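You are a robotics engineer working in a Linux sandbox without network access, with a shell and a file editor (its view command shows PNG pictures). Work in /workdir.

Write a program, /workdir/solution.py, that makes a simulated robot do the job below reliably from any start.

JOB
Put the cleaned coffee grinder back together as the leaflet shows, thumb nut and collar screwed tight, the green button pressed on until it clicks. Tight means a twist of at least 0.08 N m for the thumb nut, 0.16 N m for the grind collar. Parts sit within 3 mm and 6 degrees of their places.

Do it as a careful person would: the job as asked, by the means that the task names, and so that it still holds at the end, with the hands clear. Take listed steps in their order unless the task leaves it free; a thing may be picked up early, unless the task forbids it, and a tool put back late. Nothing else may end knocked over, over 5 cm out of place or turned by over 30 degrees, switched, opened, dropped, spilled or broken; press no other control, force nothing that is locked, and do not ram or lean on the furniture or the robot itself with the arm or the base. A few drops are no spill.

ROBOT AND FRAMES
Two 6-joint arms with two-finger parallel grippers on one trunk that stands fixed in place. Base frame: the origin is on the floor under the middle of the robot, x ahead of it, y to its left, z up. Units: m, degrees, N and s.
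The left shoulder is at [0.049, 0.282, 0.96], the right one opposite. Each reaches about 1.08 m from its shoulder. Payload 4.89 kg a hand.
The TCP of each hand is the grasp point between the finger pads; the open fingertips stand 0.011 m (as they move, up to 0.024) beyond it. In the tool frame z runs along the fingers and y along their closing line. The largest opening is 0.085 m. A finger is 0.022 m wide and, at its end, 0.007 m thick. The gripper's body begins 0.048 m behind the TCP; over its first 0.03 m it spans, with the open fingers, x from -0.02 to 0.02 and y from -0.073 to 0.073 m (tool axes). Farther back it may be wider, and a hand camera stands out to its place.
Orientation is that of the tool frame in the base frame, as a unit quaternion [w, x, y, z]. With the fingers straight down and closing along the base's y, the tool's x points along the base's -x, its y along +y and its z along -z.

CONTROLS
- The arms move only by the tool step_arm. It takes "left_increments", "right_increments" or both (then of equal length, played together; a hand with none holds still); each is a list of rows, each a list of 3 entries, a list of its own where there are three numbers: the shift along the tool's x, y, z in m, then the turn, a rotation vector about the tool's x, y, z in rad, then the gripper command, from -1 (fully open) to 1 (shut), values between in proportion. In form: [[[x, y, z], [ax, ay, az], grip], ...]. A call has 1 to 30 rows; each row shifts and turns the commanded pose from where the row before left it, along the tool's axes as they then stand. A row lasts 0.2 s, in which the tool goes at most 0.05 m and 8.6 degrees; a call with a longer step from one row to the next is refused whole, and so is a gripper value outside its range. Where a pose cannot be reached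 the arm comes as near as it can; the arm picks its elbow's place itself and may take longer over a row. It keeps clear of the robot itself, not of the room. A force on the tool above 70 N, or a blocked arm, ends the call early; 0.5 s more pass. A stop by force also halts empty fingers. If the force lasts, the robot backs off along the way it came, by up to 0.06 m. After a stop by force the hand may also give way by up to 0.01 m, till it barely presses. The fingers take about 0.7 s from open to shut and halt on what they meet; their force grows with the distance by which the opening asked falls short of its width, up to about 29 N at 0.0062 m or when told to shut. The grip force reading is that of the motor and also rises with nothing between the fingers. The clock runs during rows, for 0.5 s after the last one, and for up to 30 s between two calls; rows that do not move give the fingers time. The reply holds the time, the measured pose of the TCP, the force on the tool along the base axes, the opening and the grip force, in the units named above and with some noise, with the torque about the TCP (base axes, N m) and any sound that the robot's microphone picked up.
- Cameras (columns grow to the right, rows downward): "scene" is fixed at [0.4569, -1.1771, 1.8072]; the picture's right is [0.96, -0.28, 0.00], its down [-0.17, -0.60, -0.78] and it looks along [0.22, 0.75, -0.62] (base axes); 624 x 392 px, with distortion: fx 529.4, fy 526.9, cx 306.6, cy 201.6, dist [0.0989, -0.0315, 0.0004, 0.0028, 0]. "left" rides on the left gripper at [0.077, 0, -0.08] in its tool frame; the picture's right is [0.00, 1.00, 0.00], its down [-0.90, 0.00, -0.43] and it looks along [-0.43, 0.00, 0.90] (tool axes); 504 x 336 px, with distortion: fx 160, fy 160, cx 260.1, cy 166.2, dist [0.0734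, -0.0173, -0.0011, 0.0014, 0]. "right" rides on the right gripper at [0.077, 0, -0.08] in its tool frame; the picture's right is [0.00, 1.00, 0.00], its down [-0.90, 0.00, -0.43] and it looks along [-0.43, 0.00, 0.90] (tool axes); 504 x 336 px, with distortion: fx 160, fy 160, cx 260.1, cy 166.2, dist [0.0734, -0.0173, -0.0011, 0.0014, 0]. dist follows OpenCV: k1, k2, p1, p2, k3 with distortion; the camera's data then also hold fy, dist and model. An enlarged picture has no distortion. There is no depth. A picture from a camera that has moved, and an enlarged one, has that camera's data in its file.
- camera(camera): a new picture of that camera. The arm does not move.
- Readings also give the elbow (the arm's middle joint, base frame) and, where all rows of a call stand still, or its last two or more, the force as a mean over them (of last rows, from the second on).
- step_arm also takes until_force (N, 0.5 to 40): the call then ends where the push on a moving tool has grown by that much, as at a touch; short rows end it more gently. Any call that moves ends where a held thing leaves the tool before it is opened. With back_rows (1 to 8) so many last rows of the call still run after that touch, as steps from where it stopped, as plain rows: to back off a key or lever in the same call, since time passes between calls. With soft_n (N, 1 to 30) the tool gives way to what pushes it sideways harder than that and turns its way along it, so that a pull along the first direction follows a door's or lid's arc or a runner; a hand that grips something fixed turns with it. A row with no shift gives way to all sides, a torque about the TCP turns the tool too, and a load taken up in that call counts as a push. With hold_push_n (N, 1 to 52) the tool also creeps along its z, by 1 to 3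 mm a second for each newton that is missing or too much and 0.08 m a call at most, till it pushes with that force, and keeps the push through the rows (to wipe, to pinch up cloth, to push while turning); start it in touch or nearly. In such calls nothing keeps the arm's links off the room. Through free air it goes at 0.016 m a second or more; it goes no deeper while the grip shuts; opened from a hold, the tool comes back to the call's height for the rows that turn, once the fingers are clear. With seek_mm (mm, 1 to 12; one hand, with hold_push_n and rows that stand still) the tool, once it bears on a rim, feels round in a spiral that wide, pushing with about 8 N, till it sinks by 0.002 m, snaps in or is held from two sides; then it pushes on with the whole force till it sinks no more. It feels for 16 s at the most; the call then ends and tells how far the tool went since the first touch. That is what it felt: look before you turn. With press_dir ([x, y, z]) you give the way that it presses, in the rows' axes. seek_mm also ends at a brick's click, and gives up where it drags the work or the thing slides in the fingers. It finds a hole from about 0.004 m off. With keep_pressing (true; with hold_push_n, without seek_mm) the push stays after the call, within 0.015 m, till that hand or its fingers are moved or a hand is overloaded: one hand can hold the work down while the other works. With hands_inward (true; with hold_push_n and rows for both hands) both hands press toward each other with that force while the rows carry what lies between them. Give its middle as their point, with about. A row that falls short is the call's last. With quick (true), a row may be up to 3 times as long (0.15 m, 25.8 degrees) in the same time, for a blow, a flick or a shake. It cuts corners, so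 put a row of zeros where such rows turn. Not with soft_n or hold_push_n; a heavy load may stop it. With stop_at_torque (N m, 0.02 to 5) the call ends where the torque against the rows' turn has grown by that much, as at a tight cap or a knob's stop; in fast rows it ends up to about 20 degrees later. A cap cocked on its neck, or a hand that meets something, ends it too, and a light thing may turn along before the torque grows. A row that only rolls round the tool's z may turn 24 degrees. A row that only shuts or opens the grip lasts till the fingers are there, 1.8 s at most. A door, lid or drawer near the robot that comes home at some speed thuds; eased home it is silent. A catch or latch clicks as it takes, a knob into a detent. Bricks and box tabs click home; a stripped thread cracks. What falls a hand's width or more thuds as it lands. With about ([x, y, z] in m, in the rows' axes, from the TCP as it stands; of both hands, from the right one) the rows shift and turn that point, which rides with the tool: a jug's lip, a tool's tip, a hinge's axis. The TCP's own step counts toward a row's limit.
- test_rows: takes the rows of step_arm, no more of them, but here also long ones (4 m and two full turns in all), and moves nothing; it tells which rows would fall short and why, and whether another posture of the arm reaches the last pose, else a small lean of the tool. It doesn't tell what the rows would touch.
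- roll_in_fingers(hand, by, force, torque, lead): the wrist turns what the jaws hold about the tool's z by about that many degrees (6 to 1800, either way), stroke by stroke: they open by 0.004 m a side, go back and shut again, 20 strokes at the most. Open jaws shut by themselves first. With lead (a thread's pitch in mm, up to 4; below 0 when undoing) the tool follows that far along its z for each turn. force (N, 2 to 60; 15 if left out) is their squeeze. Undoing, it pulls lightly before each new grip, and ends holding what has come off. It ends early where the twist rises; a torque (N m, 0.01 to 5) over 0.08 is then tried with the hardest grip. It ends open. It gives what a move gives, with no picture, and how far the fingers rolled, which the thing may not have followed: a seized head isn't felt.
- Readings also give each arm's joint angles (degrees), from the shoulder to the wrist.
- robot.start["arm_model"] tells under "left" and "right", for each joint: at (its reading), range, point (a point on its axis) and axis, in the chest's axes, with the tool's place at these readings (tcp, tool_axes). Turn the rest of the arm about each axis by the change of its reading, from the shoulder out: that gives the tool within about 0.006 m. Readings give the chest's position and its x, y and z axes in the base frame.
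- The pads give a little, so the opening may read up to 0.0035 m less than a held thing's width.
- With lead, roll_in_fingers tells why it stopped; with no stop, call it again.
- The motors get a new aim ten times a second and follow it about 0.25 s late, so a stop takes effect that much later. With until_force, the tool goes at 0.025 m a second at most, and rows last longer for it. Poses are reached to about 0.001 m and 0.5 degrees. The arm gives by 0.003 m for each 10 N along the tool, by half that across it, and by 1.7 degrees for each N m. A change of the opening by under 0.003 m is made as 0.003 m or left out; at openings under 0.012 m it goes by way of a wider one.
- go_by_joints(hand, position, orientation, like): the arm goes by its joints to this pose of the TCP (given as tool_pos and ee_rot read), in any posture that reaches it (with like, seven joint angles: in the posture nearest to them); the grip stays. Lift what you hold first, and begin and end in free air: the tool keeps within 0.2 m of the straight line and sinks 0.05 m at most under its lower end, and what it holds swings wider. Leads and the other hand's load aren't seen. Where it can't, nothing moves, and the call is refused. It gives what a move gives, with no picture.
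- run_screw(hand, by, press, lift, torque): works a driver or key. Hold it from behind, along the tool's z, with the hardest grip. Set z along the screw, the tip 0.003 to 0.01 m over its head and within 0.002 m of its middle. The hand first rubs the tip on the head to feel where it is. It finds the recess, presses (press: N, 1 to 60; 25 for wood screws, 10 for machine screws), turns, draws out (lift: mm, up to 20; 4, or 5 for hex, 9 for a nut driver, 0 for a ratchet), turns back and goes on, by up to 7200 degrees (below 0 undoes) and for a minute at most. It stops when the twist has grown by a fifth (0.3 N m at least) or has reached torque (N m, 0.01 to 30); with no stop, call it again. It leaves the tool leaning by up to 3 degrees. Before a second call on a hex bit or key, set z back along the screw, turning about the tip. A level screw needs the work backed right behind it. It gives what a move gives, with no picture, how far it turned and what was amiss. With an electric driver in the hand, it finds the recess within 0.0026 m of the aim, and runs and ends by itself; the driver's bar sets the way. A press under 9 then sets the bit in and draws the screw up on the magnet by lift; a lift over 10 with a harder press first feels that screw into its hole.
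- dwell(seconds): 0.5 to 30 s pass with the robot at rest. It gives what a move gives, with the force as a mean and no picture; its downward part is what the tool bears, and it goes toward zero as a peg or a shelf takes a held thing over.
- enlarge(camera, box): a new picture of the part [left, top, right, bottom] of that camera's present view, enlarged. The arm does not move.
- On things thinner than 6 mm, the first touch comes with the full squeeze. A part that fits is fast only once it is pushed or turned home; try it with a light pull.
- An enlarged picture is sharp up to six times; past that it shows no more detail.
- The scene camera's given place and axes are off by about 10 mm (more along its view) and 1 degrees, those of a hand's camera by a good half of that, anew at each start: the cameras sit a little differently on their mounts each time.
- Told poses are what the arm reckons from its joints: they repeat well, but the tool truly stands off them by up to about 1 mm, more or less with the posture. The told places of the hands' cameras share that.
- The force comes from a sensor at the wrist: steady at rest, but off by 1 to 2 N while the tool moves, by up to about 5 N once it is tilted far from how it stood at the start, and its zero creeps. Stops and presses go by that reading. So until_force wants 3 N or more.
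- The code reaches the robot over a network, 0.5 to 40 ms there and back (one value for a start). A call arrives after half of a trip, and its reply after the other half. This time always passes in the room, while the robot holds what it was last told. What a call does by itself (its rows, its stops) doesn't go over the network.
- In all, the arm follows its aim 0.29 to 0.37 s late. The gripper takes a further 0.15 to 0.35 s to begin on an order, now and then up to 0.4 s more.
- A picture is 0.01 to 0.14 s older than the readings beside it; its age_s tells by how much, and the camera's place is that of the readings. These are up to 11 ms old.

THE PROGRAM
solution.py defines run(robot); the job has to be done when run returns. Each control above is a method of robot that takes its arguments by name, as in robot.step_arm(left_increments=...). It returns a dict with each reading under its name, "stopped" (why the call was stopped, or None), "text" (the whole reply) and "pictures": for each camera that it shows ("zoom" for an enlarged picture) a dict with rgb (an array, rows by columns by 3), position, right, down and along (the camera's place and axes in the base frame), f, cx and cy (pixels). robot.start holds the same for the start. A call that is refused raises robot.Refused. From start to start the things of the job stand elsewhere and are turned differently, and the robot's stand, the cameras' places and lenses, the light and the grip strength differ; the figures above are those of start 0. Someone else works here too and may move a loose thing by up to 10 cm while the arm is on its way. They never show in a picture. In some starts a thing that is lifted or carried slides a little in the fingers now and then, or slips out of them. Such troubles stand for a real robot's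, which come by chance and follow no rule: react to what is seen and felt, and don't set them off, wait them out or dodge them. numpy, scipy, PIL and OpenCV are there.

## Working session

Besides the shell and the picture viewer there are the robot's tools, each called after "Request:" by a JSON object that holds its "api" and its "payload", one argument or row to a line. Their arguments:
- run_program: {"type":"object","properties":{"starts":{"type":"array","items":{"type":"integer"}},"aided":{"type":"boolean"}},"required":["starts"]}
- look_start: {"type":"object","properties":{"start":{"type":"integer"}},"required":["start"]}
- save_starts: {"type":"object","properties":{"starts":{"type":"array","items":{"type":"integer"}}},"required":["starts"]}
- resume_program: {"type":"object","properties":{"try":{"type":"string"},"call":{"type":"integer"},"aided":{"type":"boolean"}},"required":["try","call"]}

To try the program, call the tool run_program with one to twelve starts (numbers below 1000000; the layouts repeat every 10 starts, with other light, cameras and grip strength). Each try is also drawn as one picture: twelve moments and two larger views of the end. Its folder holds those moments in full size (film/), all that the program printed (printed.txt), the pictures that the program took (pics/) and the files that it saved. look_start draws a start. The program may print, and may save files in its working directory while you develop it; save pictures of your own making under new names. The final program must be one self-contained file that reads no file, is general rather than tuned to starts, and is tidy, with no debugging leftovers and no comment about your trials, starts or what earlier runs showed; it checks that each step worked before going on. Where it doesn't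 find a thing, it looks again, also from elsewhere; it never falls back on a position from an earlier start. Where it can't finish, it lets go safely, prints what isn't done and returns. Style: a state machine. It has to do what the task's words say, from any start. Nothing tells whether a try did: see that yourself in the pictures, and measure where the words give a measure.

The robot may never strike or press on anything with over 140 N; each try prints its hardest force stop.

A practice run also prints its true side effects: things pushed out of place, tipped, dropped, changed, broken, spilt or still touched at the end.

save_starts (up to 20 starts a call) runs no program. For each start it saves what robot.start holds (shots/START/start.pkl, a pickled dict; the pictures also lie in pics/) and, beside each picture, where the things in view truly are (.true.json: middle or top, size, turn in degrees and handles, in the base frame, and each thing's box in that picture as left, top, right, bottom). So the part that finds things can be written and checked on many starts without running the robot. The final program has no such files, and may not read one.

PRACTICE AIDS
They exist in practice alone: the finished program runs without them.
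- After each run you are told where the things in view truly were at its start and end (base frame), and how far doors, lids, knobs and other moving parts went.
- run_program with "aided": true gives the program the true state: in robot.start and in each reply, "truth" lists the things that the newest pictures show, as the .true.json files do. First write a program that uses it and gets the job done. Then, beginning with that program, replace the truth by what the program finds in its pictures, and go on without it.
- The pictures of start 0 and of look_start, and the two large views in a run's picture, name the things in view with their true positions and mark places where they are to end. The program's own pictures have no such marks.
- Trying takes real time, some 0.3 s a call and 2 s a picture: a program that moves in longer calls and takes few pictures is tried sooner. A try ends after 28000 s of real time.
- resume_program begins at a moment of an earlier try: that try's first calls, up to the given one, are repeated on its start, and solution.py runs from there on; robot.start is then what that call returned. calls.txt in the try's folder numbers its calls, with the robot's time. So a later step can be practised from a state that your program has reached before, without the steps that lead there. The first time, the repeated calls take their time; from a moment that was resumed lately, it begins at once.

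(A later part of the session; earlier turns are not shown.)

```bash
cd /workdir && cat src/40_plan.py src/50_arm.py
```

```text
# ---------------------------------------------------------------- planning

RELAY_COST, SLIDE_COST, HOPELESS = 4.0, 5.0, 20.0
SLIDE_HOVER, TOUCH_HOVER, CUP_SLIDE = 0.05, 0.03, 30


def hand_spheres(opening):
    """Spheres (x, y, z, radius) in the tool frame: those of the fingertips and those of the rest."""
    half, tip = opening / MM / 2, fingertip_reach(opening) / MM
    tips = [(x, half + 3.5, tip - z, 3.5) for x in (-8, 0, 8) for z in (3.2, 12, 23, 34)]
    tips += [(0, half + 7, tip - z, 6.5) for z in (13, 24)]
    links = np.vstack([np.linspace((7, half + 8, tip - 38, 7), (7, half + 26, tip - 51, 7), 3),
                       np.linspace((5, half + 26, tip - 51, 8), (5, 55 + half / 6, -64 - half / 1.85, 9), 4)[1:],
                       np.linspace((14, half + 7, tip - 44, 6), (14, 13, -77, 6), 4)])
    rest = np.vstack([links, links * (-1, 1, 1, 1), (0, 20, -70, 21), (0, 12, -100, 31), (-44, 8, -88, 15), (-44, 8, -104, 15)])
    middle = [(82, 0, -91, 21), (58, 0, -108, 14)] + [(0, 0, -z, 41) for z in (122, 160, 200)]
    mirror = np.array([1, -1, 1, 1])
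    return np.vstack([tips, tips * mirror]) * MM, np.vstack([rest, rest * mirror, middle]) * MM


def stack(frames):
    return np.array([frame.p for frame in frames]), np.array([frame.R for frame in frames])


def tool_angles(frame):
    return Rotation.from_matrix(frame.R @ tool_axes(0, 0)).as_euler("ZYX", True)


def angle_change(a, b, about=0.0):
    """The change of the tool's angles between two frames, with the turn about the vertical nearest to `about`."""
    return wrap(tool_angles(b) - tool_angles(a) - (about, 0, 0)) + (about, 0, 0)


def blend(a, b, rows, change):
    shares = np.arange(1, rows + 1) / rows
    turns = Rotation.from_euler("ZYX", tool_angles(a) + np.outer(shares, change), True).as_matrix() @ tool_axes(0, 0)
    return [Frame(a.p + (b.p - a.p) * share, R) for share, R in zip(shares, turns)]


@dataclass
class Load:
    """A part in the fingers, with its frame in the tool frame."""
    part: Part
    frame: Frame

    def solid(self, tool):
        return self.part.solid(tool @ self.frame)

    def spheres(self):
        rings = [np.c_[radial(np.arange(0, 360, 30)) * (r1 - 2) + UP * z, np.full(12, 2)]
                 for _, r1, z0, z1 in self.part.tubes for z in (z0 + 2, z1 - 2)]
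        spheres = np.vstack(rings) * MM
        return np.c_[self.frame.out(spheres[:, :3]), spheres[:, 3]]


def grasp_frame(grip, lean):
    """The tool frame in the frame of the part that it holds."""
    axes, tip = tool_axes(0, lean), fingertip_reach(grip.width * MM)
    lead = 8.5 * np.sign(lean) if grip is FINGERTIPS else np.clip(0.4 * lean, -6, 6) * (not grip.offset)
    contact = axes @ (lead * MM, 0, tip)
    corner = axes @ (np.sign(lean) * 11 * MM, 0, tip)
    return Frame(np.array([-contact[0], grip.offset * MM, grip.height * MM - corner[2]]), axes)


def grasps(part, leans):
    """The ways to hold a part that keep the rest of the hand off it: grip, lean and tool frame."""
    for grip, lean in itertools.product(part.grips, leans):
        grasp, spheres = grasp_frame(grip, lean), hand_spheres(grip.width * MM)[1]
        if (part.solid(grasp.inverse()).distance(spheres[:, :3]) > spheres[:, 3]).all():
            yield grip, lean, grasp


def spins(frame, angles):
    return [frame @ Frame(R=R) for R in turn("z", angles)]


@dataclass
class Station:
    """Where a part is taken or put: its frame there and its shifts on the way in, the last one first."""
    frame: Frame
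    track: list
    taking: bool = False
    keyed: bool = False


@dataclass
class Room:
    """Where things stand, as far as it is known."""
    grinder: Frame
    leaflet: Frame = None
    wall: Frame = None
    loose: dict = field(default_factory=dict)
    fitted: tuple = ()

    @property
    def counter(self):
        return self.grinder.p[2]

    def seat(self, part):
        return self.grinder @ Frame(np.array(part.seat) * MM)

    def seat_station(self, part, grip):
        clear = max(part.entry + 12, part.height / MM - grip.height + 12)
        track = [(0, 0, grip.release), (0, 0, (grip.release + clear) / 2), (0, 0, clear)]
        if part is CUP:
            track += [(CUP_SLIDE, 0, 0), (CUP_SLIDE, 0, 18)]
        return Station(self.seat(part), np.array(track) @ self.grinder.R.T * MM, keyed=part is RING)

    def at_step(self, part):
        """The room as it will be when it is this part's turn."""
        before = LEAFLET_ORDER[:LEAFLET_ORDER.index(part)]
        return replace(self, fitted=before, loose={p: frame for p, frame in self.loose.items() if p not in before})

    def solids(self, without=None):
        solids = [Solid(self.grinder, GRINDER_BOXES, () if without is CHAMBER else GRINDER_TUBES)]
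        solids += [part.solid(self.seat(part)) for part in self.fitted if part is not without]
        solids += [Solid(frame, tubes=part.tubes, margin=4 * MM) for part, frame in self.loose.items() if part is not without]
        if self.leaflet:
            solids.append(leaflet_solid(self.leaflet))
        return solids

    def edges(self, eye):
        """The edges in sight of the grinder and of the part that bears the next one, in the grinder's frame."""
        seats = {part: Frame(np.array(part.seat) * MM) for part in self.fitted}
        groups = {None: grinder_edges(eye)}
        for part in [part for part in self.fitted if part.bears][-1:]:
            groups[part] = part.edges(seats[part].into(eye))
            groups[part][:, POINT] += seats[part].p
        return np.vstack([rows[~hidden(rows[:, POINT], eye, [p.solid(seats[p]) for p in seats if p is not owner])]
                          for owner, rows in groups.items()])

    def clearance(self, points, solids):
        gap = points[..., 2] - self.counter
        if self.wall:
            gap = np.minimum(gap, -self.wall.into(points)[..., 0] - 5 * MM)
        for solid in solids:
            near = np.linalg.norm(points - solid.frame.p, axis=-1) < solid.size + 0.1
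            gap[near] = np.minimum(gap[near], solid.distance(points[near]))
        return gap

    def inset(self, points):
        """How far points lie behind the counter's front edge."""
        return self.wall.into(points)[..., 0] + COUNTER_DEPTH

    def free_spots(self, part):
        """Bare places on the counter, the roomy ones between the arms first."""
        spots = grid(np.arange(0.6, 0.92, 0.04), self.grinder.p[1] + span(0.4, 0.04), [self.counter])
        flat = np.min([solid.distance(spots) for solid in self.solids(part)], 0) - part.radius
        merit = np.minimum(flat, 0.07) - 0.1 * np.abs(spots[:, 1]) - 0.1 * spots[:, 0]
        return [Frame(spots[i]) for i in np.argsort(-merit) if flat[i] > 0.025 and self.inset(spots[i]) > 0.07]

    def can_slide_grinder(self, goal):
        rim = grid(np.linspace(-60, 140, 11), span(70, 17.5), [14]) * MM
        points = np.vstack([frame.out(rim) for frame in slide(self.grinder, goal, 6)])
        others = [solid.distance(points).min() for solid in self.solids()[1 + len(self.fitted):]]
        return (min(others, default=1) > 0.012 and self.wall.into(points)[:, 0].max() < -0.02
                and self.inset(goal.out(rim)).min() > 0.02)


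def slide(a, b, steps):
    return [Frame(a.p + (b.p - a.p) * share, turn("z", wrap(b.yaw - a.yaw) * share) @ a.R)
            for share in np.arange(1, steps + 1) / steps]


def loose_station(part, grip, frame, taking):
    clear = part.height - grip.height * MM + 0.025
    return Station(frame, np.outer([0 if taking else 3 * MM, clear / 2, clear], UP), taking)


class Planner:
    """Judges tool poses for one arm and finds ways between them."""

    def __init__(self, arm, room, without=None):
        self.kinematics, self.room, self.solids = arm.kinematics, room, room.solids(without)

    def costs(self, p, R, opening, load=None):
        """A cost for each tool pose: 0 with room and reach to spare, infinite where it cannot be taken."""
        spare, _, roll, (centre, knuckle, forearm_end, elbow) = self.kinematics.solve(p, R)
        cost = 3 * ramp(spare, 0.04, 0.008) ** 2 + ramp(np.abs(roll), 160, 173)
        cost[(spare < 0.008) | (np.abs(roll) > 173)] = np.inf
        alive = np.isfinite(cost)
        tips, rest = hand_spheres(opening)
        groups = [(tips, -0.001, 0.0), (rest, 0.002, 0.014)] + ([(load.spheres(), 0.005, 0.015)] if load else [])
        groups = [(p[alive, None] + spheres[:, :3] @ R[alive].swapaxes(1, 2), spheres[:, 3], least, ample)
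                  for spheres, least, ample in groups]
        arm = np.stack([centre, knuckle, *np.linspace(forearm_end, elbow, 6)], 1)[alive]
        for points, radii, least, ample in groups + [(arm, 0.06, 0.005, 0.03)]:
            gap = (self.room.clearance(points, self.solids) - radii).min(1)
            cost[alive] += np.where(gap < least, np.inf, 2 * ramp(gap, ample, least) ** 2)
        return cost

    def station_costs(self, station, grip, grasp):
        """For each spin of the part, the worst cost of the tool's poses along the station's track."""
        p, R = stack([frame @ grasp for frame in spins(station.frame, SPINS)])
        worst = np.zeros(len(p))
        for shift in station.track:
            alive = np.isfinite(worst)
            if alive.any():
                cost = self.costs(p[alive] + shift, R[alive], grip.wide if station.taking else grip.slack)
                worst[alive] = np.maximum(worst[alive], cost)
        return worst

    def vantage(self, hover, opening, load):
        """A pose near the hovering one from which the camera sees the seat of the held part."""
        shifts = np.unique([radial(angle) * out + UP * rise for angle in range(0, 360, 45)
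                            for out in (0, 0.02, 0.04, 0.07, 0.1) for rise in (0, 0.02, 0.05)], axis=0)
        poses = [hover.shifted(shift) for shift in shifts]
        points = self.room.seat(load.part).out(radial(np.arange(0, 360, 20)) * load.part.radius)
        covered = [hidden(points, pose.out(CAMERA_MOUNT.p), [hand_solid(pose, opening), load.solid(pose)]).mean()
                   for pose in poses]
        costs = self.costs(*stack(poses), opening, load) + 20 * np.linalg.norm(shifts, axis=1) + 6 * np.array(covered)
        return poses[costs.argmin()] if np.isfinite(costs.min()) else hover

    def yaw_change(self, a, b):
        """The turn about the vertical from one pose to another that the wrist's roll allows."""
        _, pan, roll, _ = self.kinematics.solve(*stack([a, b]))
        return np.diff(pan + roll)[0]

    def leg(self, a, b):
        """Frames one row apart from one pose to another."""
        change = angle_change(a, b, self.yaw_change(a, b))
        rows = int(max(np.linalg.norm(b.p - a.p) / TRAVEL_STEP, np.linalg.norm(change) / TURN_STEP)) + 1
        return blend(a, b, rows, change)

    def route(self, start, goal, opening, load=None):
        """The shortest free way that rises and draws back as far as needed, or None."""
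        limit = min(self.costs(*stack([start, goal]), opening, load).max() + 1, 9)
        detours = itertools.product((0, 0.02, 0.04, 0.07, 0.1, 0.14, 0.18, 0.22), *[(0, 0.06, 0.13, 0.22)] * 2)
        for rise, *backs in sorted(detours, key=sum):
            level = max(start.p[2], goal.p[2], min(start.p[2], goal.p[2]) + 2 * rise) if rise else 0
            vias = [end.shifted(unit((self.kinematics.base - end.p) * (1, 1, 0)) * back + UP * max(0, level - end.p[2]))
                    for end, back in zip((start, goal), backs)]
            corners = [start, *vias, goal]
            way = [frame for a, b in zip(corners, corners[1:]) if a is vias[0] or np.linalg.norm(a.p - b.p) > MM
                   for frame in self.leg(a, b)]
            halfway = [Frame((a.p + b.p) / 2, b.R) for a, b in zip(way, way[1:])]
            if self.costs(*stack(way + halfway), opening, load).max() <= limit:
                return way
        return None


def awkwardness(grip, lean):
    return grip.cost + ((lean + 3) / 25) ** 2


@dataclass
class Move:
    """Which arm takes a part, how it holds it, and the spot where it sets it down if not on its seat."""
    cost: float
    arm: "Arm" = None
    grip: Grip = None
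    grasp: Frame = None
    spot: Frame = None


def cheapest(options):
    return min(options, key=lambda option: option.cost)


def direct_move(room, arms, part, source, spot=None):
    best = Move(np.inf)
    for (grip, lean, grasp), arm in itertools.product(grasps(part, LEANS), arms):
        if awkwardness(grip, lean) < best.cost:
            planner = Planner(arm, room, part)
            target = loose_station(part, grip, spot, False) if spot else room.seat_station(part, grip)
            take = planner.station_costs(loose_station(part, grip, source, True), grip, grasp)
            put = planner.station_costs(target, grip, grasp)
            swing = np.abs(wrap(source.yaw + SPINS[:, None] - target.frame.yaw - SPINS)) / 600
            if target.keyed:
                swing[(SPINS[:, None] - SPINS) % 180 != 0] = np.inf
            cost = take + (put + swing).min(1) + awkwardness(grip, lean)
            best = cheapest([best, Move(cost.min(), arm, grip, Frame(R=turn("z", SPINS[cost.argmin()])) @ grasp, spot)])
    return best


def plan_move(room, arms, part):
    """The best move to the part's seat, or to a spot on the counter from which the seat is easier to reach."""
    best = direct_move(room, arms, part, room.loose[part])
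    for spot in room.free_spots(part)[:12:2] if best.cost > RELAY_COST else ():
        first = direct_move(room, arms, part, room.loose[part], spot)
        first.cost += RELAY_COST + direct_move(room, arms, part, spot).cost
        best = cheapest([best, first])
    return best


def hardship(room, arms, part, taking):
    """The cost of the easiest way to take a part, or to seat it."""
    best, room = HOPELESS, room.at_step(part)
    for (grip, lean, grasp), arm in itertools.product(grasps(part, LEANS), arms):
        if awkwardness(grip, lean) < best - 0.2:
            station = loose_station(part, grip, room.loose[part], True) if taking else room.seat_station(part, grip)
            best = min(best, awkwardness(grip, lean) + Planner(arm, room, part).station_costs(station, grip, grasp).min())
    return best


def plan_touch(arms, stages):
    """The easiest way to bring the shut fingertips down to a point in each of the rooms, without turning them."""
    best = Move(np.inf)
    for lean, arm in itertools.product(LEANS, arms):
        if awkwardness(FINGERTIPS, lean) < best.cost:
            grasp, track = grasp_frame(FINGERTIPS, lean), np.outer([0, TOUCH_HOVER], UP)
            cost = np.max([Planner(arm, room).station_costs(Station(Frame(point), track), FINGERTIPS, grasp)
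                           for room, point in stages], 0) + awkwardness(FINGERTIPS, lean)
            best = cheapest([best, Move(cost.min(), arm, FINGERTIPS, Frame(R=turn("z", SPINS[cost.argmin()])) @ grasp)])
    return best


def plan_slide(room, arms):
    """A move of the grinder by its chamber that is worth its while, where the hands have too little room."""
    steps = [(part, True) for part in room.loose]
    steps += [(part, False) for part in (BUTTON, CUP, GUARD, LID) if part not in room.fitted]
    costs = {step: hardship(room, arms, *step) for step in steps}
    steps.sort(key=lambda step: -costs[step])
    best = Move(sum(costs.values()) - SLIDE_COST)
    if costs[steps[0]] < SLIDE_COST:
        return best
    middle, shifts = room.grinder.out((0.02, 0, 0)), radial(np.arange(0, 360, 45))
    for angle, shift in itertools.product((0, -22, 22, -45, 45), np.vstack([0 * UP, 0.035 * shifts, 0.07 * shifts])):
        goal = room.grinder.swung(middle, angle).shifted(shift)
        cost = (angle / 25) ** 2 + (np.linalg.norm(shift) / 0.04) ** 2 if room.can_slide_grinder(goal) else np.inf
        for step in steps:
            if cost < best.cost:
                cost += hardship(replace(room, grinder=goal), arms, *step)
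        for (grip, lean, grasp), arm, spin in itertools.product(grasps(CHAMBER, LEANS), arms, (-90, 90)):
            if cost + awkwardness(grip, lean) / 2 < best.cost:
                grasp = Frame(R=turn("z", spin)) @ grasp
                worst = max(Planner(arm, replace(room, grinder=frame), CHAMBER).costs(
                    *stack([frame @ grasp, (frame @ grasp).shifted(SLIDE_HOVER * UP)]), grip.wide).max()
                    for frame in (room.grinder, goal))
                best = cheapest([best, Move(cost + (awkwardness(grip, lean) + worst) / 2, arm, grip, grasp, goal)])
    return best


def plan_stroke(room, arms, part):
    """An arm, rather the first, and its tool frames, a row apart, for a long clockwise stroke round a screwed part."""
    best, station = (np.inf, None, None), Station(room.seat(part).shifted(1.5 * MM * UP), np.outer([0, 0.035], UP))
    for (grip, lean, grasp), arm in itertools.product(grasps(part, LEANS), arms):
        costs = Planner(arm, room, part).station_costs(station, grip, grasp)
        for rows in (24, 18, 14, 10, 6):
            windows = (np.arange(len(SPINS))[:, None] - np.arange(rows + 1)) % len(SPINS)
            cost = costs[windows].max(1) + awkwardness(grip, lean) + 30 / rows + 0.5 * arms.index(arm)
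            if cost.min() < best[0]:
                best = cost.min(), arm, [frame @ grasp for frame in spins(station.frame, SPINS[windows[cost.argmin()]])]
    return best[1:]


# ---------------------------------------------------------------- an arm with its hand and camera

class Arm:
    def __init__(self, robot, side):
        self.robot, self.side = robot, side
        self.outward = 1 if side == "left" else -1
        self.reply = robot.start
        self.kinematics = Kinematics(robot.start["arm_model"][side], np.array(robot.start["chest position"]))
        self.lens = robot.start["pictures"][side]
        self.mount = CAMERA_MOUNT
        self.grip = -1.0
        self.sounds = ""

    def read(self, name):
        return np.array(self.reply[f"{self.side}_{name}"], float)

    @property
    def pose(self):
        return Frame(self.read("tool_pos"), Rotation.from_quat(np.roll(self.read("ee_rot"), -1)).as_matrix())

    @property
    def opening(self):
        return float(self.read("grip_width"))

    @property
    def force(self):
        return self.read("mean force" if f"{self.side}_mean force" in self.reply else "wrist_force")

    def follow(self, frames, rest=0, **options):
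        """Takes the tool through the frames, one a row, then rests some rows. Returns why it stopped, if it did."""
        rows = [[a.into(b.p).tolist(), Rotation.from_matrix(a.R.T @ b.R).as_rotvec().tolist(), self.grip]
                for a, b in zip([self.pose, *frames], frames)]
        rows += [[[0.0] * 3, [0.0] * 3, self.grip]] * rest
        for first in range(0, len(rows), 30):
            self.reply = self.robot.step_arm(**{f"{self.side}_increments": rows[first:first + 30]}, **options)
            self.sounds += str(self.reply.get("heard", ""))
            if self.reply["stopped"]:
                break
        return self.reply["stopped"]

    def go(self, goal, step=0.02, start=None, **options):
        """Goes to a pose in a straight line; with a start, along the line from there."""
        start = start or self.pose
        change = angle_change(start, goal)
        rows = int(max(np.linalg.norm(goal.p - start.p) / step, np.linalg.norm(change) / TURN_STEP)) + 1
        return self.follow(blend(start, goal, rows, change), **options)

    def shift(self, by, step=0.02, **options):
        return self.go(self.pose.shifted(by), step, **options)

    def bear_down(self, force, rest=5, **options):
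        return self.follow([], rest, hold_push_n=force, press_dir=(-self.pose.R[2]).tolist(), **options)

    def twist(self, centre):
        """The torque on the tool about the vertical through a point."""
        return (self.read("wrist_torque") + np.cross(self.pose.p - centre, self.force))[2]

    def steady_twist(self, centre):
        values = []
        for _ in range(3):
            self.follow([], rest=2)
            values.append(self.twist(centre))
        return np.mean(values)

    def set_fingers(self, opening):
        self.grip = float(np.clip(1 - 2 * opening / FULL_OPENING, -1, 1))
        self.follow([], rest=3)

    def zoom(self, point, radius):
        """An enlarged picture of a ball round the point."""
        lens = View(self.lens, self.pose @ self.mount)
        half = lens.size / 2 * np.clip(2 * radius * lens.pixels_per_metre(point) / lens.size[1], 1 / 6, 1)
        middle = np.clip(lens.project(point), half, lens.size - half)
        box = np.clip(np.r_[middle - half, middle + half], 0, np.tile(lens.size, 2))
        return self.robot.enlarge(camera=self.side, box=box.tolist())["pictures"]["zoom"]

    def look(self, point=None, radius=None, blockers=()):
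        """A view from the hand's camera: the whole of it, or enlarged round a point."""
        picture = self.zoom(point, radius) if radius else self.robot.camera(camera=self.side)["pictures"][self.side]
        tool = Frame(self.pose.p, told_camera(picture).R @ CAMERA_MOUNT.R.T)
        return View(picture, tool @ self.mount, [hand_solid(tool, self.opening), *blockers])

    def calibrate(self):
        """Measures how the camera sits on the open hand. Returns whether that worked."""
        pictures = [self.zoom(self.pose.out([0, side * 0.046, -0.01]), 0.027) for side in (-1, 1)]
        self.mount, quality = calibrate_on_fingers(pictures, CAMERA_MOUNT, self.opening)
        return quality > 0.7
```

```bash
cd /workdir && cat src/60_job.py; cat dev/rec.py
```

```text
# ---------------------------------------------------------------- the job

# Where the hands look from, one after the other: distance ahead, distance to either side, lean.
STANCES = ((0.72, 0.28, 15), (0.62, 0.45, 5), (0.8, 0.19, 15), (0.6, 0.2, 10))


class State(Enum):
    SURVEY = auto()
    SEARCH = auto()
    MAKE_ROOM = auto()
    PLAN = auto()
    APPROACH = auto()
    GRASP = auto()
    CARRY = auto()
    SET_DOWN = auto()
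    ALIGN = auto()
    SLIDE_IN = auto()
    SEAT = auto()
    RELEASE = auto()
    PRESS = auto()
    SCREW = auto()
    CHECK = auto()
    RECOVER = auto()
    FINISH = auto()
    GIVE_UP = auto()
    DONE = auto()


class Trouble(Exception):
    """A step did not go as planned."""


class Assembly:
    """The state machine. Each state is the method of its name, which returns the next state."""

    def __init__(self, robot):
        self.robot = robot
        self.arms = [Arm(robot, "left"), Arm(robot, "right")]
        self.room = self.part = self.move = self.load = self.target = None
        self.visits = Counter()

    def run(self, state=State.SURVEY):
        while state is not State.DONE:
            self.visits[state, self.part] += 1
            if self.visits[state, self.part] > 6:
                state = State.GIVE_UP
            try:
                state = getattr(self, state.name.lower())()
            except (Trouble, self.robot.Refused) as trouble:
                print(f"{state.name}{f' ({self.part.name})' if self.part else ''}: {trouble}")
                state = State.DONE if state is State.GIVE_UP else State.RECOVER

    # -- helpers

    @property
    def arm(self):
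        return self.move.arm

    @property
    def station(self):
        part, move = self.part, self.move
        return loose_station(part, move.grip, move.spot, False) if move.spot else self.room.seat_station(part, move.grip)

    @property
    def goal(self):
        """The tool's pose with the held part at its target."""
        return self.target @ self.load.frame.inverse()

    @property
    def shortfall(self):
        """From the target to the held part, in the grinder's axes and in mm."""
        return ((self.arm.pose @ self.load.frame).p - self.target.p) @ self.room.grinder.R / MM

    def travel(self, arm, goal):
        load = self.load if self.load and arm is self.arm else None
        way = Planner(arm, self.room).route(arm.pose, goal, arm.opening, load)
        if way is None:
            raise Trouble("there is no free way for the arm")
        stopped = arm.follow(way, rest=2)
        if load:
            self.feel_load()
        if stopped:
            raise Trouble(stopped)

    def park(self, keep=None):
        for arm in self.arms:
            goal = Frame(np.array([0.48, 0.5 * arm.outward, 1.2]), tool_axes(15 * arm.outward, 0))
            if arm is not keep and np.linalg.norm(goal.p - arm.pose.p) > 0.02:
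                self.travel(arm, goal)

    def take_stance(self, state, middle):
        ahead, aside, lean = STANCES[(self.visits[state, self.part] - 1) % len(STANCES)]
        if any(arm.pose.p[2] < 1.18 for arm in self.arms) and self.room:
            self.park()
        goals = {arm: Frame(np.array([ahead, middle + aside * arm.outward, 1.19]), tool_axes(0, lean)) for arm in self.arms}
        for arm in sorted(goals, key=lambda arm: (arm.pose.p[1] - goals[arm].p[1]) * arm.outward):
            if np.linalg.norm(goals[arm].p - arm.pose.p) > 0.05:
                arm.go(goals[arm], TRAVEL_STEP, rest=2)
            if arm.grip > -1:
                arm.set_fingers(FULL_OPENING)

    def feel_load(self):
        width = self.move.grip.width * MM
        if self.arm.opening < max(width - 5 * MM, width / 3):
            self.load = None
            raise Trouble("it slipped out of the fingers")

    def see_load(self):
        """Measures how the part sits in the fingers. Returns whether it has stayed where it was."""
        arm, part = self.arm, self.part
        expected = arm.pose @ self.load.frame
        view = arm.look(expected.out(UP * part.height / 2), 1.3 * part.radius + 0.014)
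        frame, quality = fit_edges([view], part.edges, expected, (3, 3, 3, 4, 4, 4), reaches=(12, 7, 4, 2.5, 2.5))
        if (expected.inverse() @ frame).tilt < 1.5:
            frame, quality = fit_edges([view], part.edges, Frame(frame.p, expected.R), (3, 3, 3, 0, 0, 0))
        change = expected.inverse() @ frame
        print(" in hand", change.p / MM, round(change.tilt, 1), round(quality, 2))  #D
        self.load.frame = arm.pose.inverse() @ frame
        return np.linalg.norm(change.p) < 3 * MM and change.tilt < 3

    def see_grinder(self, arm):
        """Measures the grinder's place anew from where the hand is. Returns whether it was found."""
        room = self.room
        blockers = [part.solid(frame) for part, frame in room.loose.items()]
        if self.load:
            blockers.append(self.load.solid(arm.pose))
        seat = room.seat(self.part).p
        views = [arm.look((seat + room.grinder.out((0.02, 0, 0.12))) / 2, 0.12, blockers),
                 arm.look(seat, self.part.radius + 0.025, blockers)]
        frame, _ = best_shift(views, room.edges, room.grinder, level_shifts(6 * MM, 0.5 * MM), 0.5 * MM)
        frame, quality = fit_edges(views, room.edges, frame, (3, 3, 0.5, 0, 0, 2))
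        print(" grinder", (frame.p - room.grinder.p) / MM, round(frame.yaw - room.grinder.yaw, 2), round(quality, 2))  #D
        if quality > 0.45:
            room.grinder = frame
        return quality > 0.45

    # -- states

    def survey(self):
        views = [View(picture, told_camera(picture)) for picture in self.robot.start["pictures"].values()]
        near = spot_red_housing(views, COUNTER_HEIGHT)
        self.take_stance(State.SURVEY, near[1])
        for arm in self.arms:
            print("calibrated", arm.calibrate())  #D
        grinder, quality = find_grinder([arm.look(near + 0.1 * UP, 0.17) for arm in self.arms], near)
        print("grinder", grinder.p, grinder.yaw, quality)  #D
        self.room = room = Room(grinder)
        wide = [arm.look() for arm in self.arms]
        room.leaflet, room.wall = find_leaflet(wide, grinder), find_wall(wide, grinder)
        return State.SEARCH

    def search(self):
        room = self.room
        self.take_stance(State.SEARCH, room.grinder.p[1])
        tiles = [arm.look(np.array([x, arm.pose.p[1] + y, room.counter]), 0.16, replace(room, loose={}).solids())
                 for arm in self.arms for x in (0.66, 0.93) for y in (-0.17, 0.17)]
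        places = grid(np.arange(0.45, 1.15, 2 * MM), room.grinder.p[1] + span(0.75, 2 * MM), [room.counter])
        room.loose.update(find_parts(tiles, LEAFLET_ORDER[len(room.fitted):], places))
        print("missing", [p.name for p in LEAFLET_ORDER if p not in room.loose and p not in room.fitted])  #D
        return State.PLAN if room.fitted else State.MAKE_ROOM

    def make_room(self):
        return State.PLAN

    def plan(self):
        room = self.room
        if room.fitted == LEAFLET_ORDER:
            return State.FINISH
        self.part = LEAFLET_ORDER[len(room.fitted)]
        if self.part not in room.loose:
            return State.SEARCH
        self.move = plan_move(room, self.arms, self.part)
        if not self.move.arm:
            raise Trouble("no hand can take it to its seat")
        print("====", self.part.name, self.arm.side, tool_angles(room.loose[self.part] @ self.move.grasp), self.move.grip.width, round(self.move.cost, 2), self.move.spot and self.move.spot.p)  #D
        return State.APPROACH

    def approach(self):
        arm, part, move, room = self.arm, self.part, self.move, self.room
        before = room.loose[part]
        self.park(arm)
        arm.set_fingers(move.grip.wide)
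        self.travel(arm, (before @ move.grasp).shifted(loose_station(part, move.grip, before, True).track[-1]))
        for radius, reach in ((1.3 * part.radius + 0.02, 0.016), (0.15, 0.13)):
            view = arm.look(before.p + UP * part.height / 2, radius, room.solids(part))
            others = {other: frame for other, frame in room.loose.items() if other is not part}
            found = find_parts([view], [part], before.p + level_shifts(reach, 2 * MM), others)
            if found:
                break
        else:
            del room.loose[part]
            return State.SEARCH
        frame, quality = fit_edges([view], part.edges, Frame(found[part].p, before.R), (5, 5, 0, 0, 0, 0))
        room.loose[part] = frame = turn_to_tabs(view, frame) if part is RING else frame
        print(" seen", (frame.p - before.p) / MM, round(quality, 2), round(wrap(frame.yaw - before.yaw), 1))  #D
        moved = np.linalg.norm(frame.p - before.p) > 6 * MM or abs(wrap(frame.yaw - before.yaw)) > 4
        return State.PLAN if moved else State.GRASP

    def grasp(self):
        arm, part, move = self.arm, self.part, self.move
        frame = self.room.loose[part]
        goal, hover = frame @ move.grasp, loose_station(part, move.grip, frame, True).track[-1]
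        arm.go(goal, 0.005, goal.shifted(hover), rest=1, until_force=6)
        if np.linalg.norm(arm.pose.p - goal.p) > 3 * MM:
            arm.go(goal.shifted(hover), 0.01)
            raise Trouble("the hand met something on its way down")
        arm.set_fingers(move.grip.width * MM if part is GASKET else 0)
        print(" width", arm.opening, arm.force, (arm.pose.p - goal.p) / MM)  #D
        if abs(arm.opening / MM - move.grip.width) > min(3.5, 0.67 * move.grip.width):
            arm.set_fingers(move.grip.wide)
            arm.shift(hover, 0.01)
            return State.PLAN
        self.load = Load(part, arm.pose.inverse() @ frame)
        del self.room.loose[part]
        arm.shift(hover, 0.008)
        self.feel_load()
        return State.CARRY

    def carry(self):
        arm, station, grasp = self.arm, self.station, self.load.frame.inverse()
        planner = Planner(arm, self.room)
        costs = planner.station_costs(station, self.move.grip, grasp)
        targets = spins(station.frame, SPINS)
        costs += [abs(planner.yaw_change(arm.pose, target @ grasp)) / 600 for target in targets]
        if station.keyed:
            costs[SPINS % 180 != 0] = np.inf
        if not np.isfinite(costs.min()):
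            raise Trouble("it cannot be put down as it is held")
        self.target = targets[costs.argmin()]
        hover = self.goal.shifted(station.track[-1])
        self.travel(arm, hover if self.move.spot else planner.vantage(hover, arm.opening, self.load))
        return State.SET_DOWN if self.move.spot else State.ALIGN

    def set_down(self):
        arm = self.arm
        self.see_load()
        arm.go(self.goal.shifted(0.01 * UP), 0.006)
        arm.shift(-0.016 * UP, 0.002, until_force=4)
        self.room.loose[self.part], self.load = self.target, None
        arm.set_fingers(self.move.grip.wide)
        arm.shift(self.station.track[-1], 0.01)
        return State.PLAN

    def align(self):
        before = self.room.grinder
        if not self.see_grinder(self.arm):
            raise Trouble("the grinder is not where it was")
        self.target = self.room.grinder @ before.inverse() @ self.target
        self.see_load()
        self.travel(self.arm, self.goal.shifted(self.station.track[-1]))
        return State.SLIDE_IN if self.part is CUP else State.SEAT

    def slide_in(self):
        arm, front = self.arm, self.room.grinder.R[:, 0]
        start = self.goal.shifted((CUP_SLIDE * front + 2 * UP) * MM)
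        arm.go(start, 0.003, until_force=5)
        print(" low", self.shortfall)  #D
        arm.go(start.shifted(-(CUP_SLIDE + 7) * MM * front), 0.0015, start, until_force=4)
        print(" in", self.shortfall)  #D
        arm.shift(3 * MM * front, rest=1)
        arm.shift(-6 * MM * UP, 0.001, until_force=4)
        print(" down", self.shortfall)  #D
        return State.RELEASE

    def seat(self):
        arm, part, release = self.arm, self.part, self.move.grip.release
        rest = release + part.proud
        start = self.goal.shifted((part.entry + 4) * MM * UP)
        arm.go(start, 0.004)
        arm.go(self.goal.shifted((rest if release else rest - 4) * MM * UP), 0.004 if part is GUARD else 0.002, start, until_force=5)
        print(" down", self.shortfall, arm.force)  #D
        if self.shortfall[2] > rest + 2.5:
            arm.bear_down(6, seek_mm=3)
            print(" sought", self.shortfall, arm.force)  #D
        self.feel_load()
        if self.shortfall[2] < rest + 2.5:
            return State.RELEASE
        arm.shift((self.goal.p + self.station.track[-1] - arm.pose.p) * UP, 0.005)
        return State.CARRY

    def release(self):
        arm, part = self.arm, self.part
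        away = self.goal.shifted(self.station.track[2])
        self.load, self.room.loose[part] = None, self.room.seat(part).shifted(part.proud * MM * UP)
        arm.set_fingers(self.move.grip.slack)
        arm.shift((away.p - arm.pose.p) * UP, 0.008, rest=2)
        return State.SCREW if part.pitch else State.PRESS if part.proud else State.CHECK

    def press(self):
        part, room = self.part, self.room
        top = room.loose[part].out(UP * part.height)
        self.move = move = plan_touch([self.arm], [(room, top + MM * UP)])
        arm, pose = move.arm, Frame(top) @ move.grasp
        arm.set_fingers(0)
        self.travel(arm, pose.shifted(0.015 * UP))
        arm.sounds = ""
        arm.go(pose.shifted(-4 * MM * UP), 0.003, until_force=4)
        for force in (18, 28, 40, 52):
            arm.bear_down(force)
            print(" press", (arm.pose.p - pose.p) / MM, arm.force)  #D
            if "snap" in arm.sounds or "click" in arm.sounds:
                break
        arm.go(pose.shifted(TOUCH_HOVER * UP), 0.008, rest=2)
        if not arm.sounds:
            raise Trouble("it does not click")
        return State.CHECK

    def screw(self):
        part, room, slack = self.part, self.room, self.move.grip.slack
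        arm, stroke = plan_stroke(room, sorted(self.arms, key=lambda arm: arm is not self.arm), part)
        self.move.arm, before = arm, room.grinder
        print(" stroke", arm.side, len(stroke), tool_angles(stroke[0]))  #D
        self.park(arm)
        arm.set_fingers(slack)
        self.travel(arm, stroke[0].shifted(0.035 * UP))
        self.see_grinder(arm)
        axis, stroke = room.grinder.p, [frame.shifted(-before.p) for frame in stroke]
        arm.go(stroke[0].shifted(axis), 0.005, until_force=6)
        turned, needed, sweep = 0, 360 * part.proud / part.pitch, (len(stroke) - 1) * TURN_STEP
        while turned < needed + 1000:
            arm.set_fingers(0)
            start, step = arm.pose, TURN_STEP if turned + sweep < needed - 150 else TURN_STEP / 2
            stopped = arm.follow([start.swung(axis, -angle).shifted(-(0.3 + part.pitch * angle / 360) * MM * UP)
                                  for angle in np.arange(step, sweep + 1, step)], stop_at_torque=part.torque + 0.04)
            done = (tool_angles(start)[0] - tool_angles(arm.pose)[0] + 20) % 360 - 20
            turned, strain = turned + done, arm.force
            print(" turned", round(turned), arm.force, arm.read("wrist_torque")[2], arm.opening)  #D
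            arm.set_fingers(slack)
            axis = axis + (strain - arm.force) * (1, 1, 0) * ARM_GIVE / 2
            arm.follow([frame.shifted(axis) for frame in stroke[max(0, round(done / TURN_STEP))::-1]], rest=1)
            if stopped and self.tighten(axis):
                break
        arm.shift(0.035 * UP, 0.008, rest=2)
        return State.CHECK

    def tighten(self, axis):
        arm, enough = self.arm, 1.5 * self.part.torque + 0.08
        idle = arm.steady_twist(axis)
        arm.set_fingers(0)
        for _ in range(30):
            arm.follow([arm.pose.swung(axis, -0.8)], rest=2)
            print(round(arm.twist(axis) - idle, 2), end=" ")  #D
            tight = arm.twist(axis) - idle > enough and arm.steady_twist(axis) - idle > enough - 0.03
            if tight:
                break
        arm.set_fingers(self.move.grip.slack)
        return tight

    def check(self):
        part, room = self.part, self.room
        seat = room.seat(part)
        view = self.arm.look(seat.p + UP * part.height / 2, 1.3 * part.radius + 0.02, room.solids(part))
        frame, quality = fit_edges([view], part.edges, seat, (3, 3, 3, 4, 4, 0), reaches=(12, 7, 4, 2.5, 2.5))
        print(" sits", seat.into(frame.p) / MM, round(frame.tilt, 1), round(quality, 2))  #D
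        room.fitted += (part,)
        del room.loose[part]
        return State.PLAN

    def recover(self):
        for arm in self.arms:
            arm.look()
        if not self.load:
            self.search()
        return State.GIVE_UP

    def finish(self):
        self.park()
        return State.DONE

    def give_up(self):
        print("GIVE UP")
        return State.DONE


def run(robot):
    Assembly(robot).run()


# ================= dev recorder (not in the final program)
import pickle as _pk, base64 as _b64, zlib as _zl, traceback as _tb, dataclasses as _dc, enum as _en, time as _tm
np.set_printoptions(precision=2, suppress=True, linewidth=170)
_NAMES = {'green button': 'start button'}
class _Rec:
    def __init__(s, robot):
        s._r = robot; s.start = robot.start; s.Refused = robot.Refused; s.n = 0; s.log = []; s.truth = {}; s.state = ''; s.t = 0
        for t in robot.start.get('truth', []): s.truth[t['name']] = t
    def __getattr__(s, name):
        f = getattr(s._r, name)
        def call(**k):
            o = f(**k); s.n += 1; s.t = o.get('time_s', s.t)
            for t in o.get('truth') or []: s.truth[t['name']] = t
            e = {a: b for a, b in o.items() if a != 'pictures'}
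            for p in (o.get('pictures') or {}).values(): s.pic = e['pic'] = dict(p, rgb=cv2.imencode('.png', p['rgb'])[1])
            s.log.append(dict(n=s.n, call=name, args=k, reply=e, state=s.state))
            if o['stopped']: print(f'   [{s.n}] stop:', o['stopped'].split(';')[0].replace('the force on the tool changed by as much as was asked','touch').replace('stopped in ','')[:200])
            for l in o['text'].split('\n'):
                if name not in ('enlarge', 'camera') and l and not l.startswith(('left', 'right', 'time_s', 'chest', 'stopped in', 'stops so far')): print(f'   [{s.n}] >>', l[:300])
            return o
        return call
def _dump(o):
    if isinstance(o, Part): return ('#P', o.name)
    if isinstance(o, Arm): return ('#A', o.side)
    if isinstance(o, _Rec): return ('#R',)
    if isinstance(o, _en.Enum): return ('#E', o.name)
    if type(o).__name__ in globals() and hasattr(o, '__dict__') and not isinstance(o, dict): return ('#O', type(o).__name__, _dump(vars(o)))
    if isinstance(o, dict): return ('#D', type(o), [(_dump(a), _dump(b)) for a, b in o.items()])
    if isinstance(o, (list, set, tuple)): return ('#L', type(o), [_dump(a) for a in o])
    return o
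def _load(o, job):
    if isinstance(o, tuple) and o and isinstance(o[0], str) and o[0][:1] == '#':
        if o[0] == '#P': return [p for p in LEAFLET_ORDER if p.name == o[1]][0]
        if o[0] == '#A': return job.arms[o[1] == 'right']
        if o[0] == '#R': return job.robot
        if o[0] == '#E': return State[o[1]]
        if o[0] == '#D': return o[1]({_load(a, job): _load(b, job) for a, b in o[2]})
        if o[0] == '#L': return o[1](_load(a, job) for a in o[2])
        x = object.__new__(globals()[o[1]]); vars(x).update(_load(o[2], job)); return x
    return o
_RESUME = None
_STOP = None
_HOOK = None
def truth_of(job, part):
    t = job.robot.truth.get(_NAMES.get(part.name, part.name)); b = job.robot.truth.get('grinder body')
    if not t or not b: return ''
    R = turn('z', b['yaw'] - 90); G = Frame(np.r_[b['centre'][:2], .822] - .04 * R[:, 0], R)
    return f"truth xy {G.into(t['centre'])[:2] / MM} z {(np.array(t['foot_top_z']) - .822) / MM} tilt {t['tilt']} yaw {wrap(t['yaw'] - b['yaw']):.0f} body {b['centre'][:2]} {b['yaw']}"
def run(robot):
    global print
    import builtins, functools; logf = open('log.txt', 'w'); print = functools.partial(builtins.print, file=logf, flush=True)
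    rec = _Rec(robot); saves = []; views = []
    state = None
    if _RESUME:
        start, state, data, arms, rec.n = _pk.loads(_zl.decompress(_b64.b64decode(_RESUME)))
        rec.start = start
    job = Assembly(rec)
    if _RESUME:
        vars(job).update(_load(data, job))
        for arm, a in zip(job.arms, arms): vars(arm).update(_load(a, job))
    look = Arm.look
    def looking(arm, *a, **k):
        v = look(arm, *a, **k)
        views.append(dict(n=rec.n, pic=rec.pic, state=rec.state, side=arm.side, cam=(v.camera.p, v.camera.R), mount=(arm.mount.p, arm.mount.R), opening=arm.opening,
                          truth=dict(rec.truth), job=_dump({a: b for a, b in vars(job).items() if not callable(b)})))
        return v
    Arm.look = looking
    init = View.__init__
    def wrapped(name, f):
        def g():
            part = job.part.name if job.part else ''
            rec.state = f'{name}:{part}'
            saves.append((name, part, _dump({a: b for a, b in vars(job).items() if not callable(b)}),
                          [_dump({a: b for a, b in vars(arm).items() if a != 'lens' and b is not rec.start}) for arm in job.arms], rec.n))
            if _STOP and _STOP(name, part): return None
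            print(f'[{rec.n}] {name}', end=' ')
            out = f()
            if name in ('check',): print('   ', truth_of(job, job.part))
            return out
        return g
    names = [s.name.lower() for s in State] if 'State' in globals() else 'survey plan approach grasp carry align seat release'.split()
    for name in names:
        if hasattr(job, name): setattr(job, name, wrapped(name, getattr(job, name)))
    try:
        if _HOOK: _HOOK(job)
        elif state: job.run(State[state.upper()] if 'State' in globals() else state)
        else: job.run()
    except Exception as e: _tb.print_exc(file=logf); builtins.print('EXC', rec.state, repr(e))
    finally:
        Arm.look = look
        start = {k: v for k, v in rec.start.items() if k != 'truth'}
        start['pictures'] = {k: dict(v, rgb=np.zeros_like(v['rgb'])) for k, v in start['pictures'].items()}
        _pk.dump(dict(start=start, saves=saves, log=rec.log, views=views), open('rec.pkl', 'wb'))
        builtins.print('last', rec.state, 'calls', rec.n, 'time', rec.t, 'cpu', round(_tm.process_time()))
```

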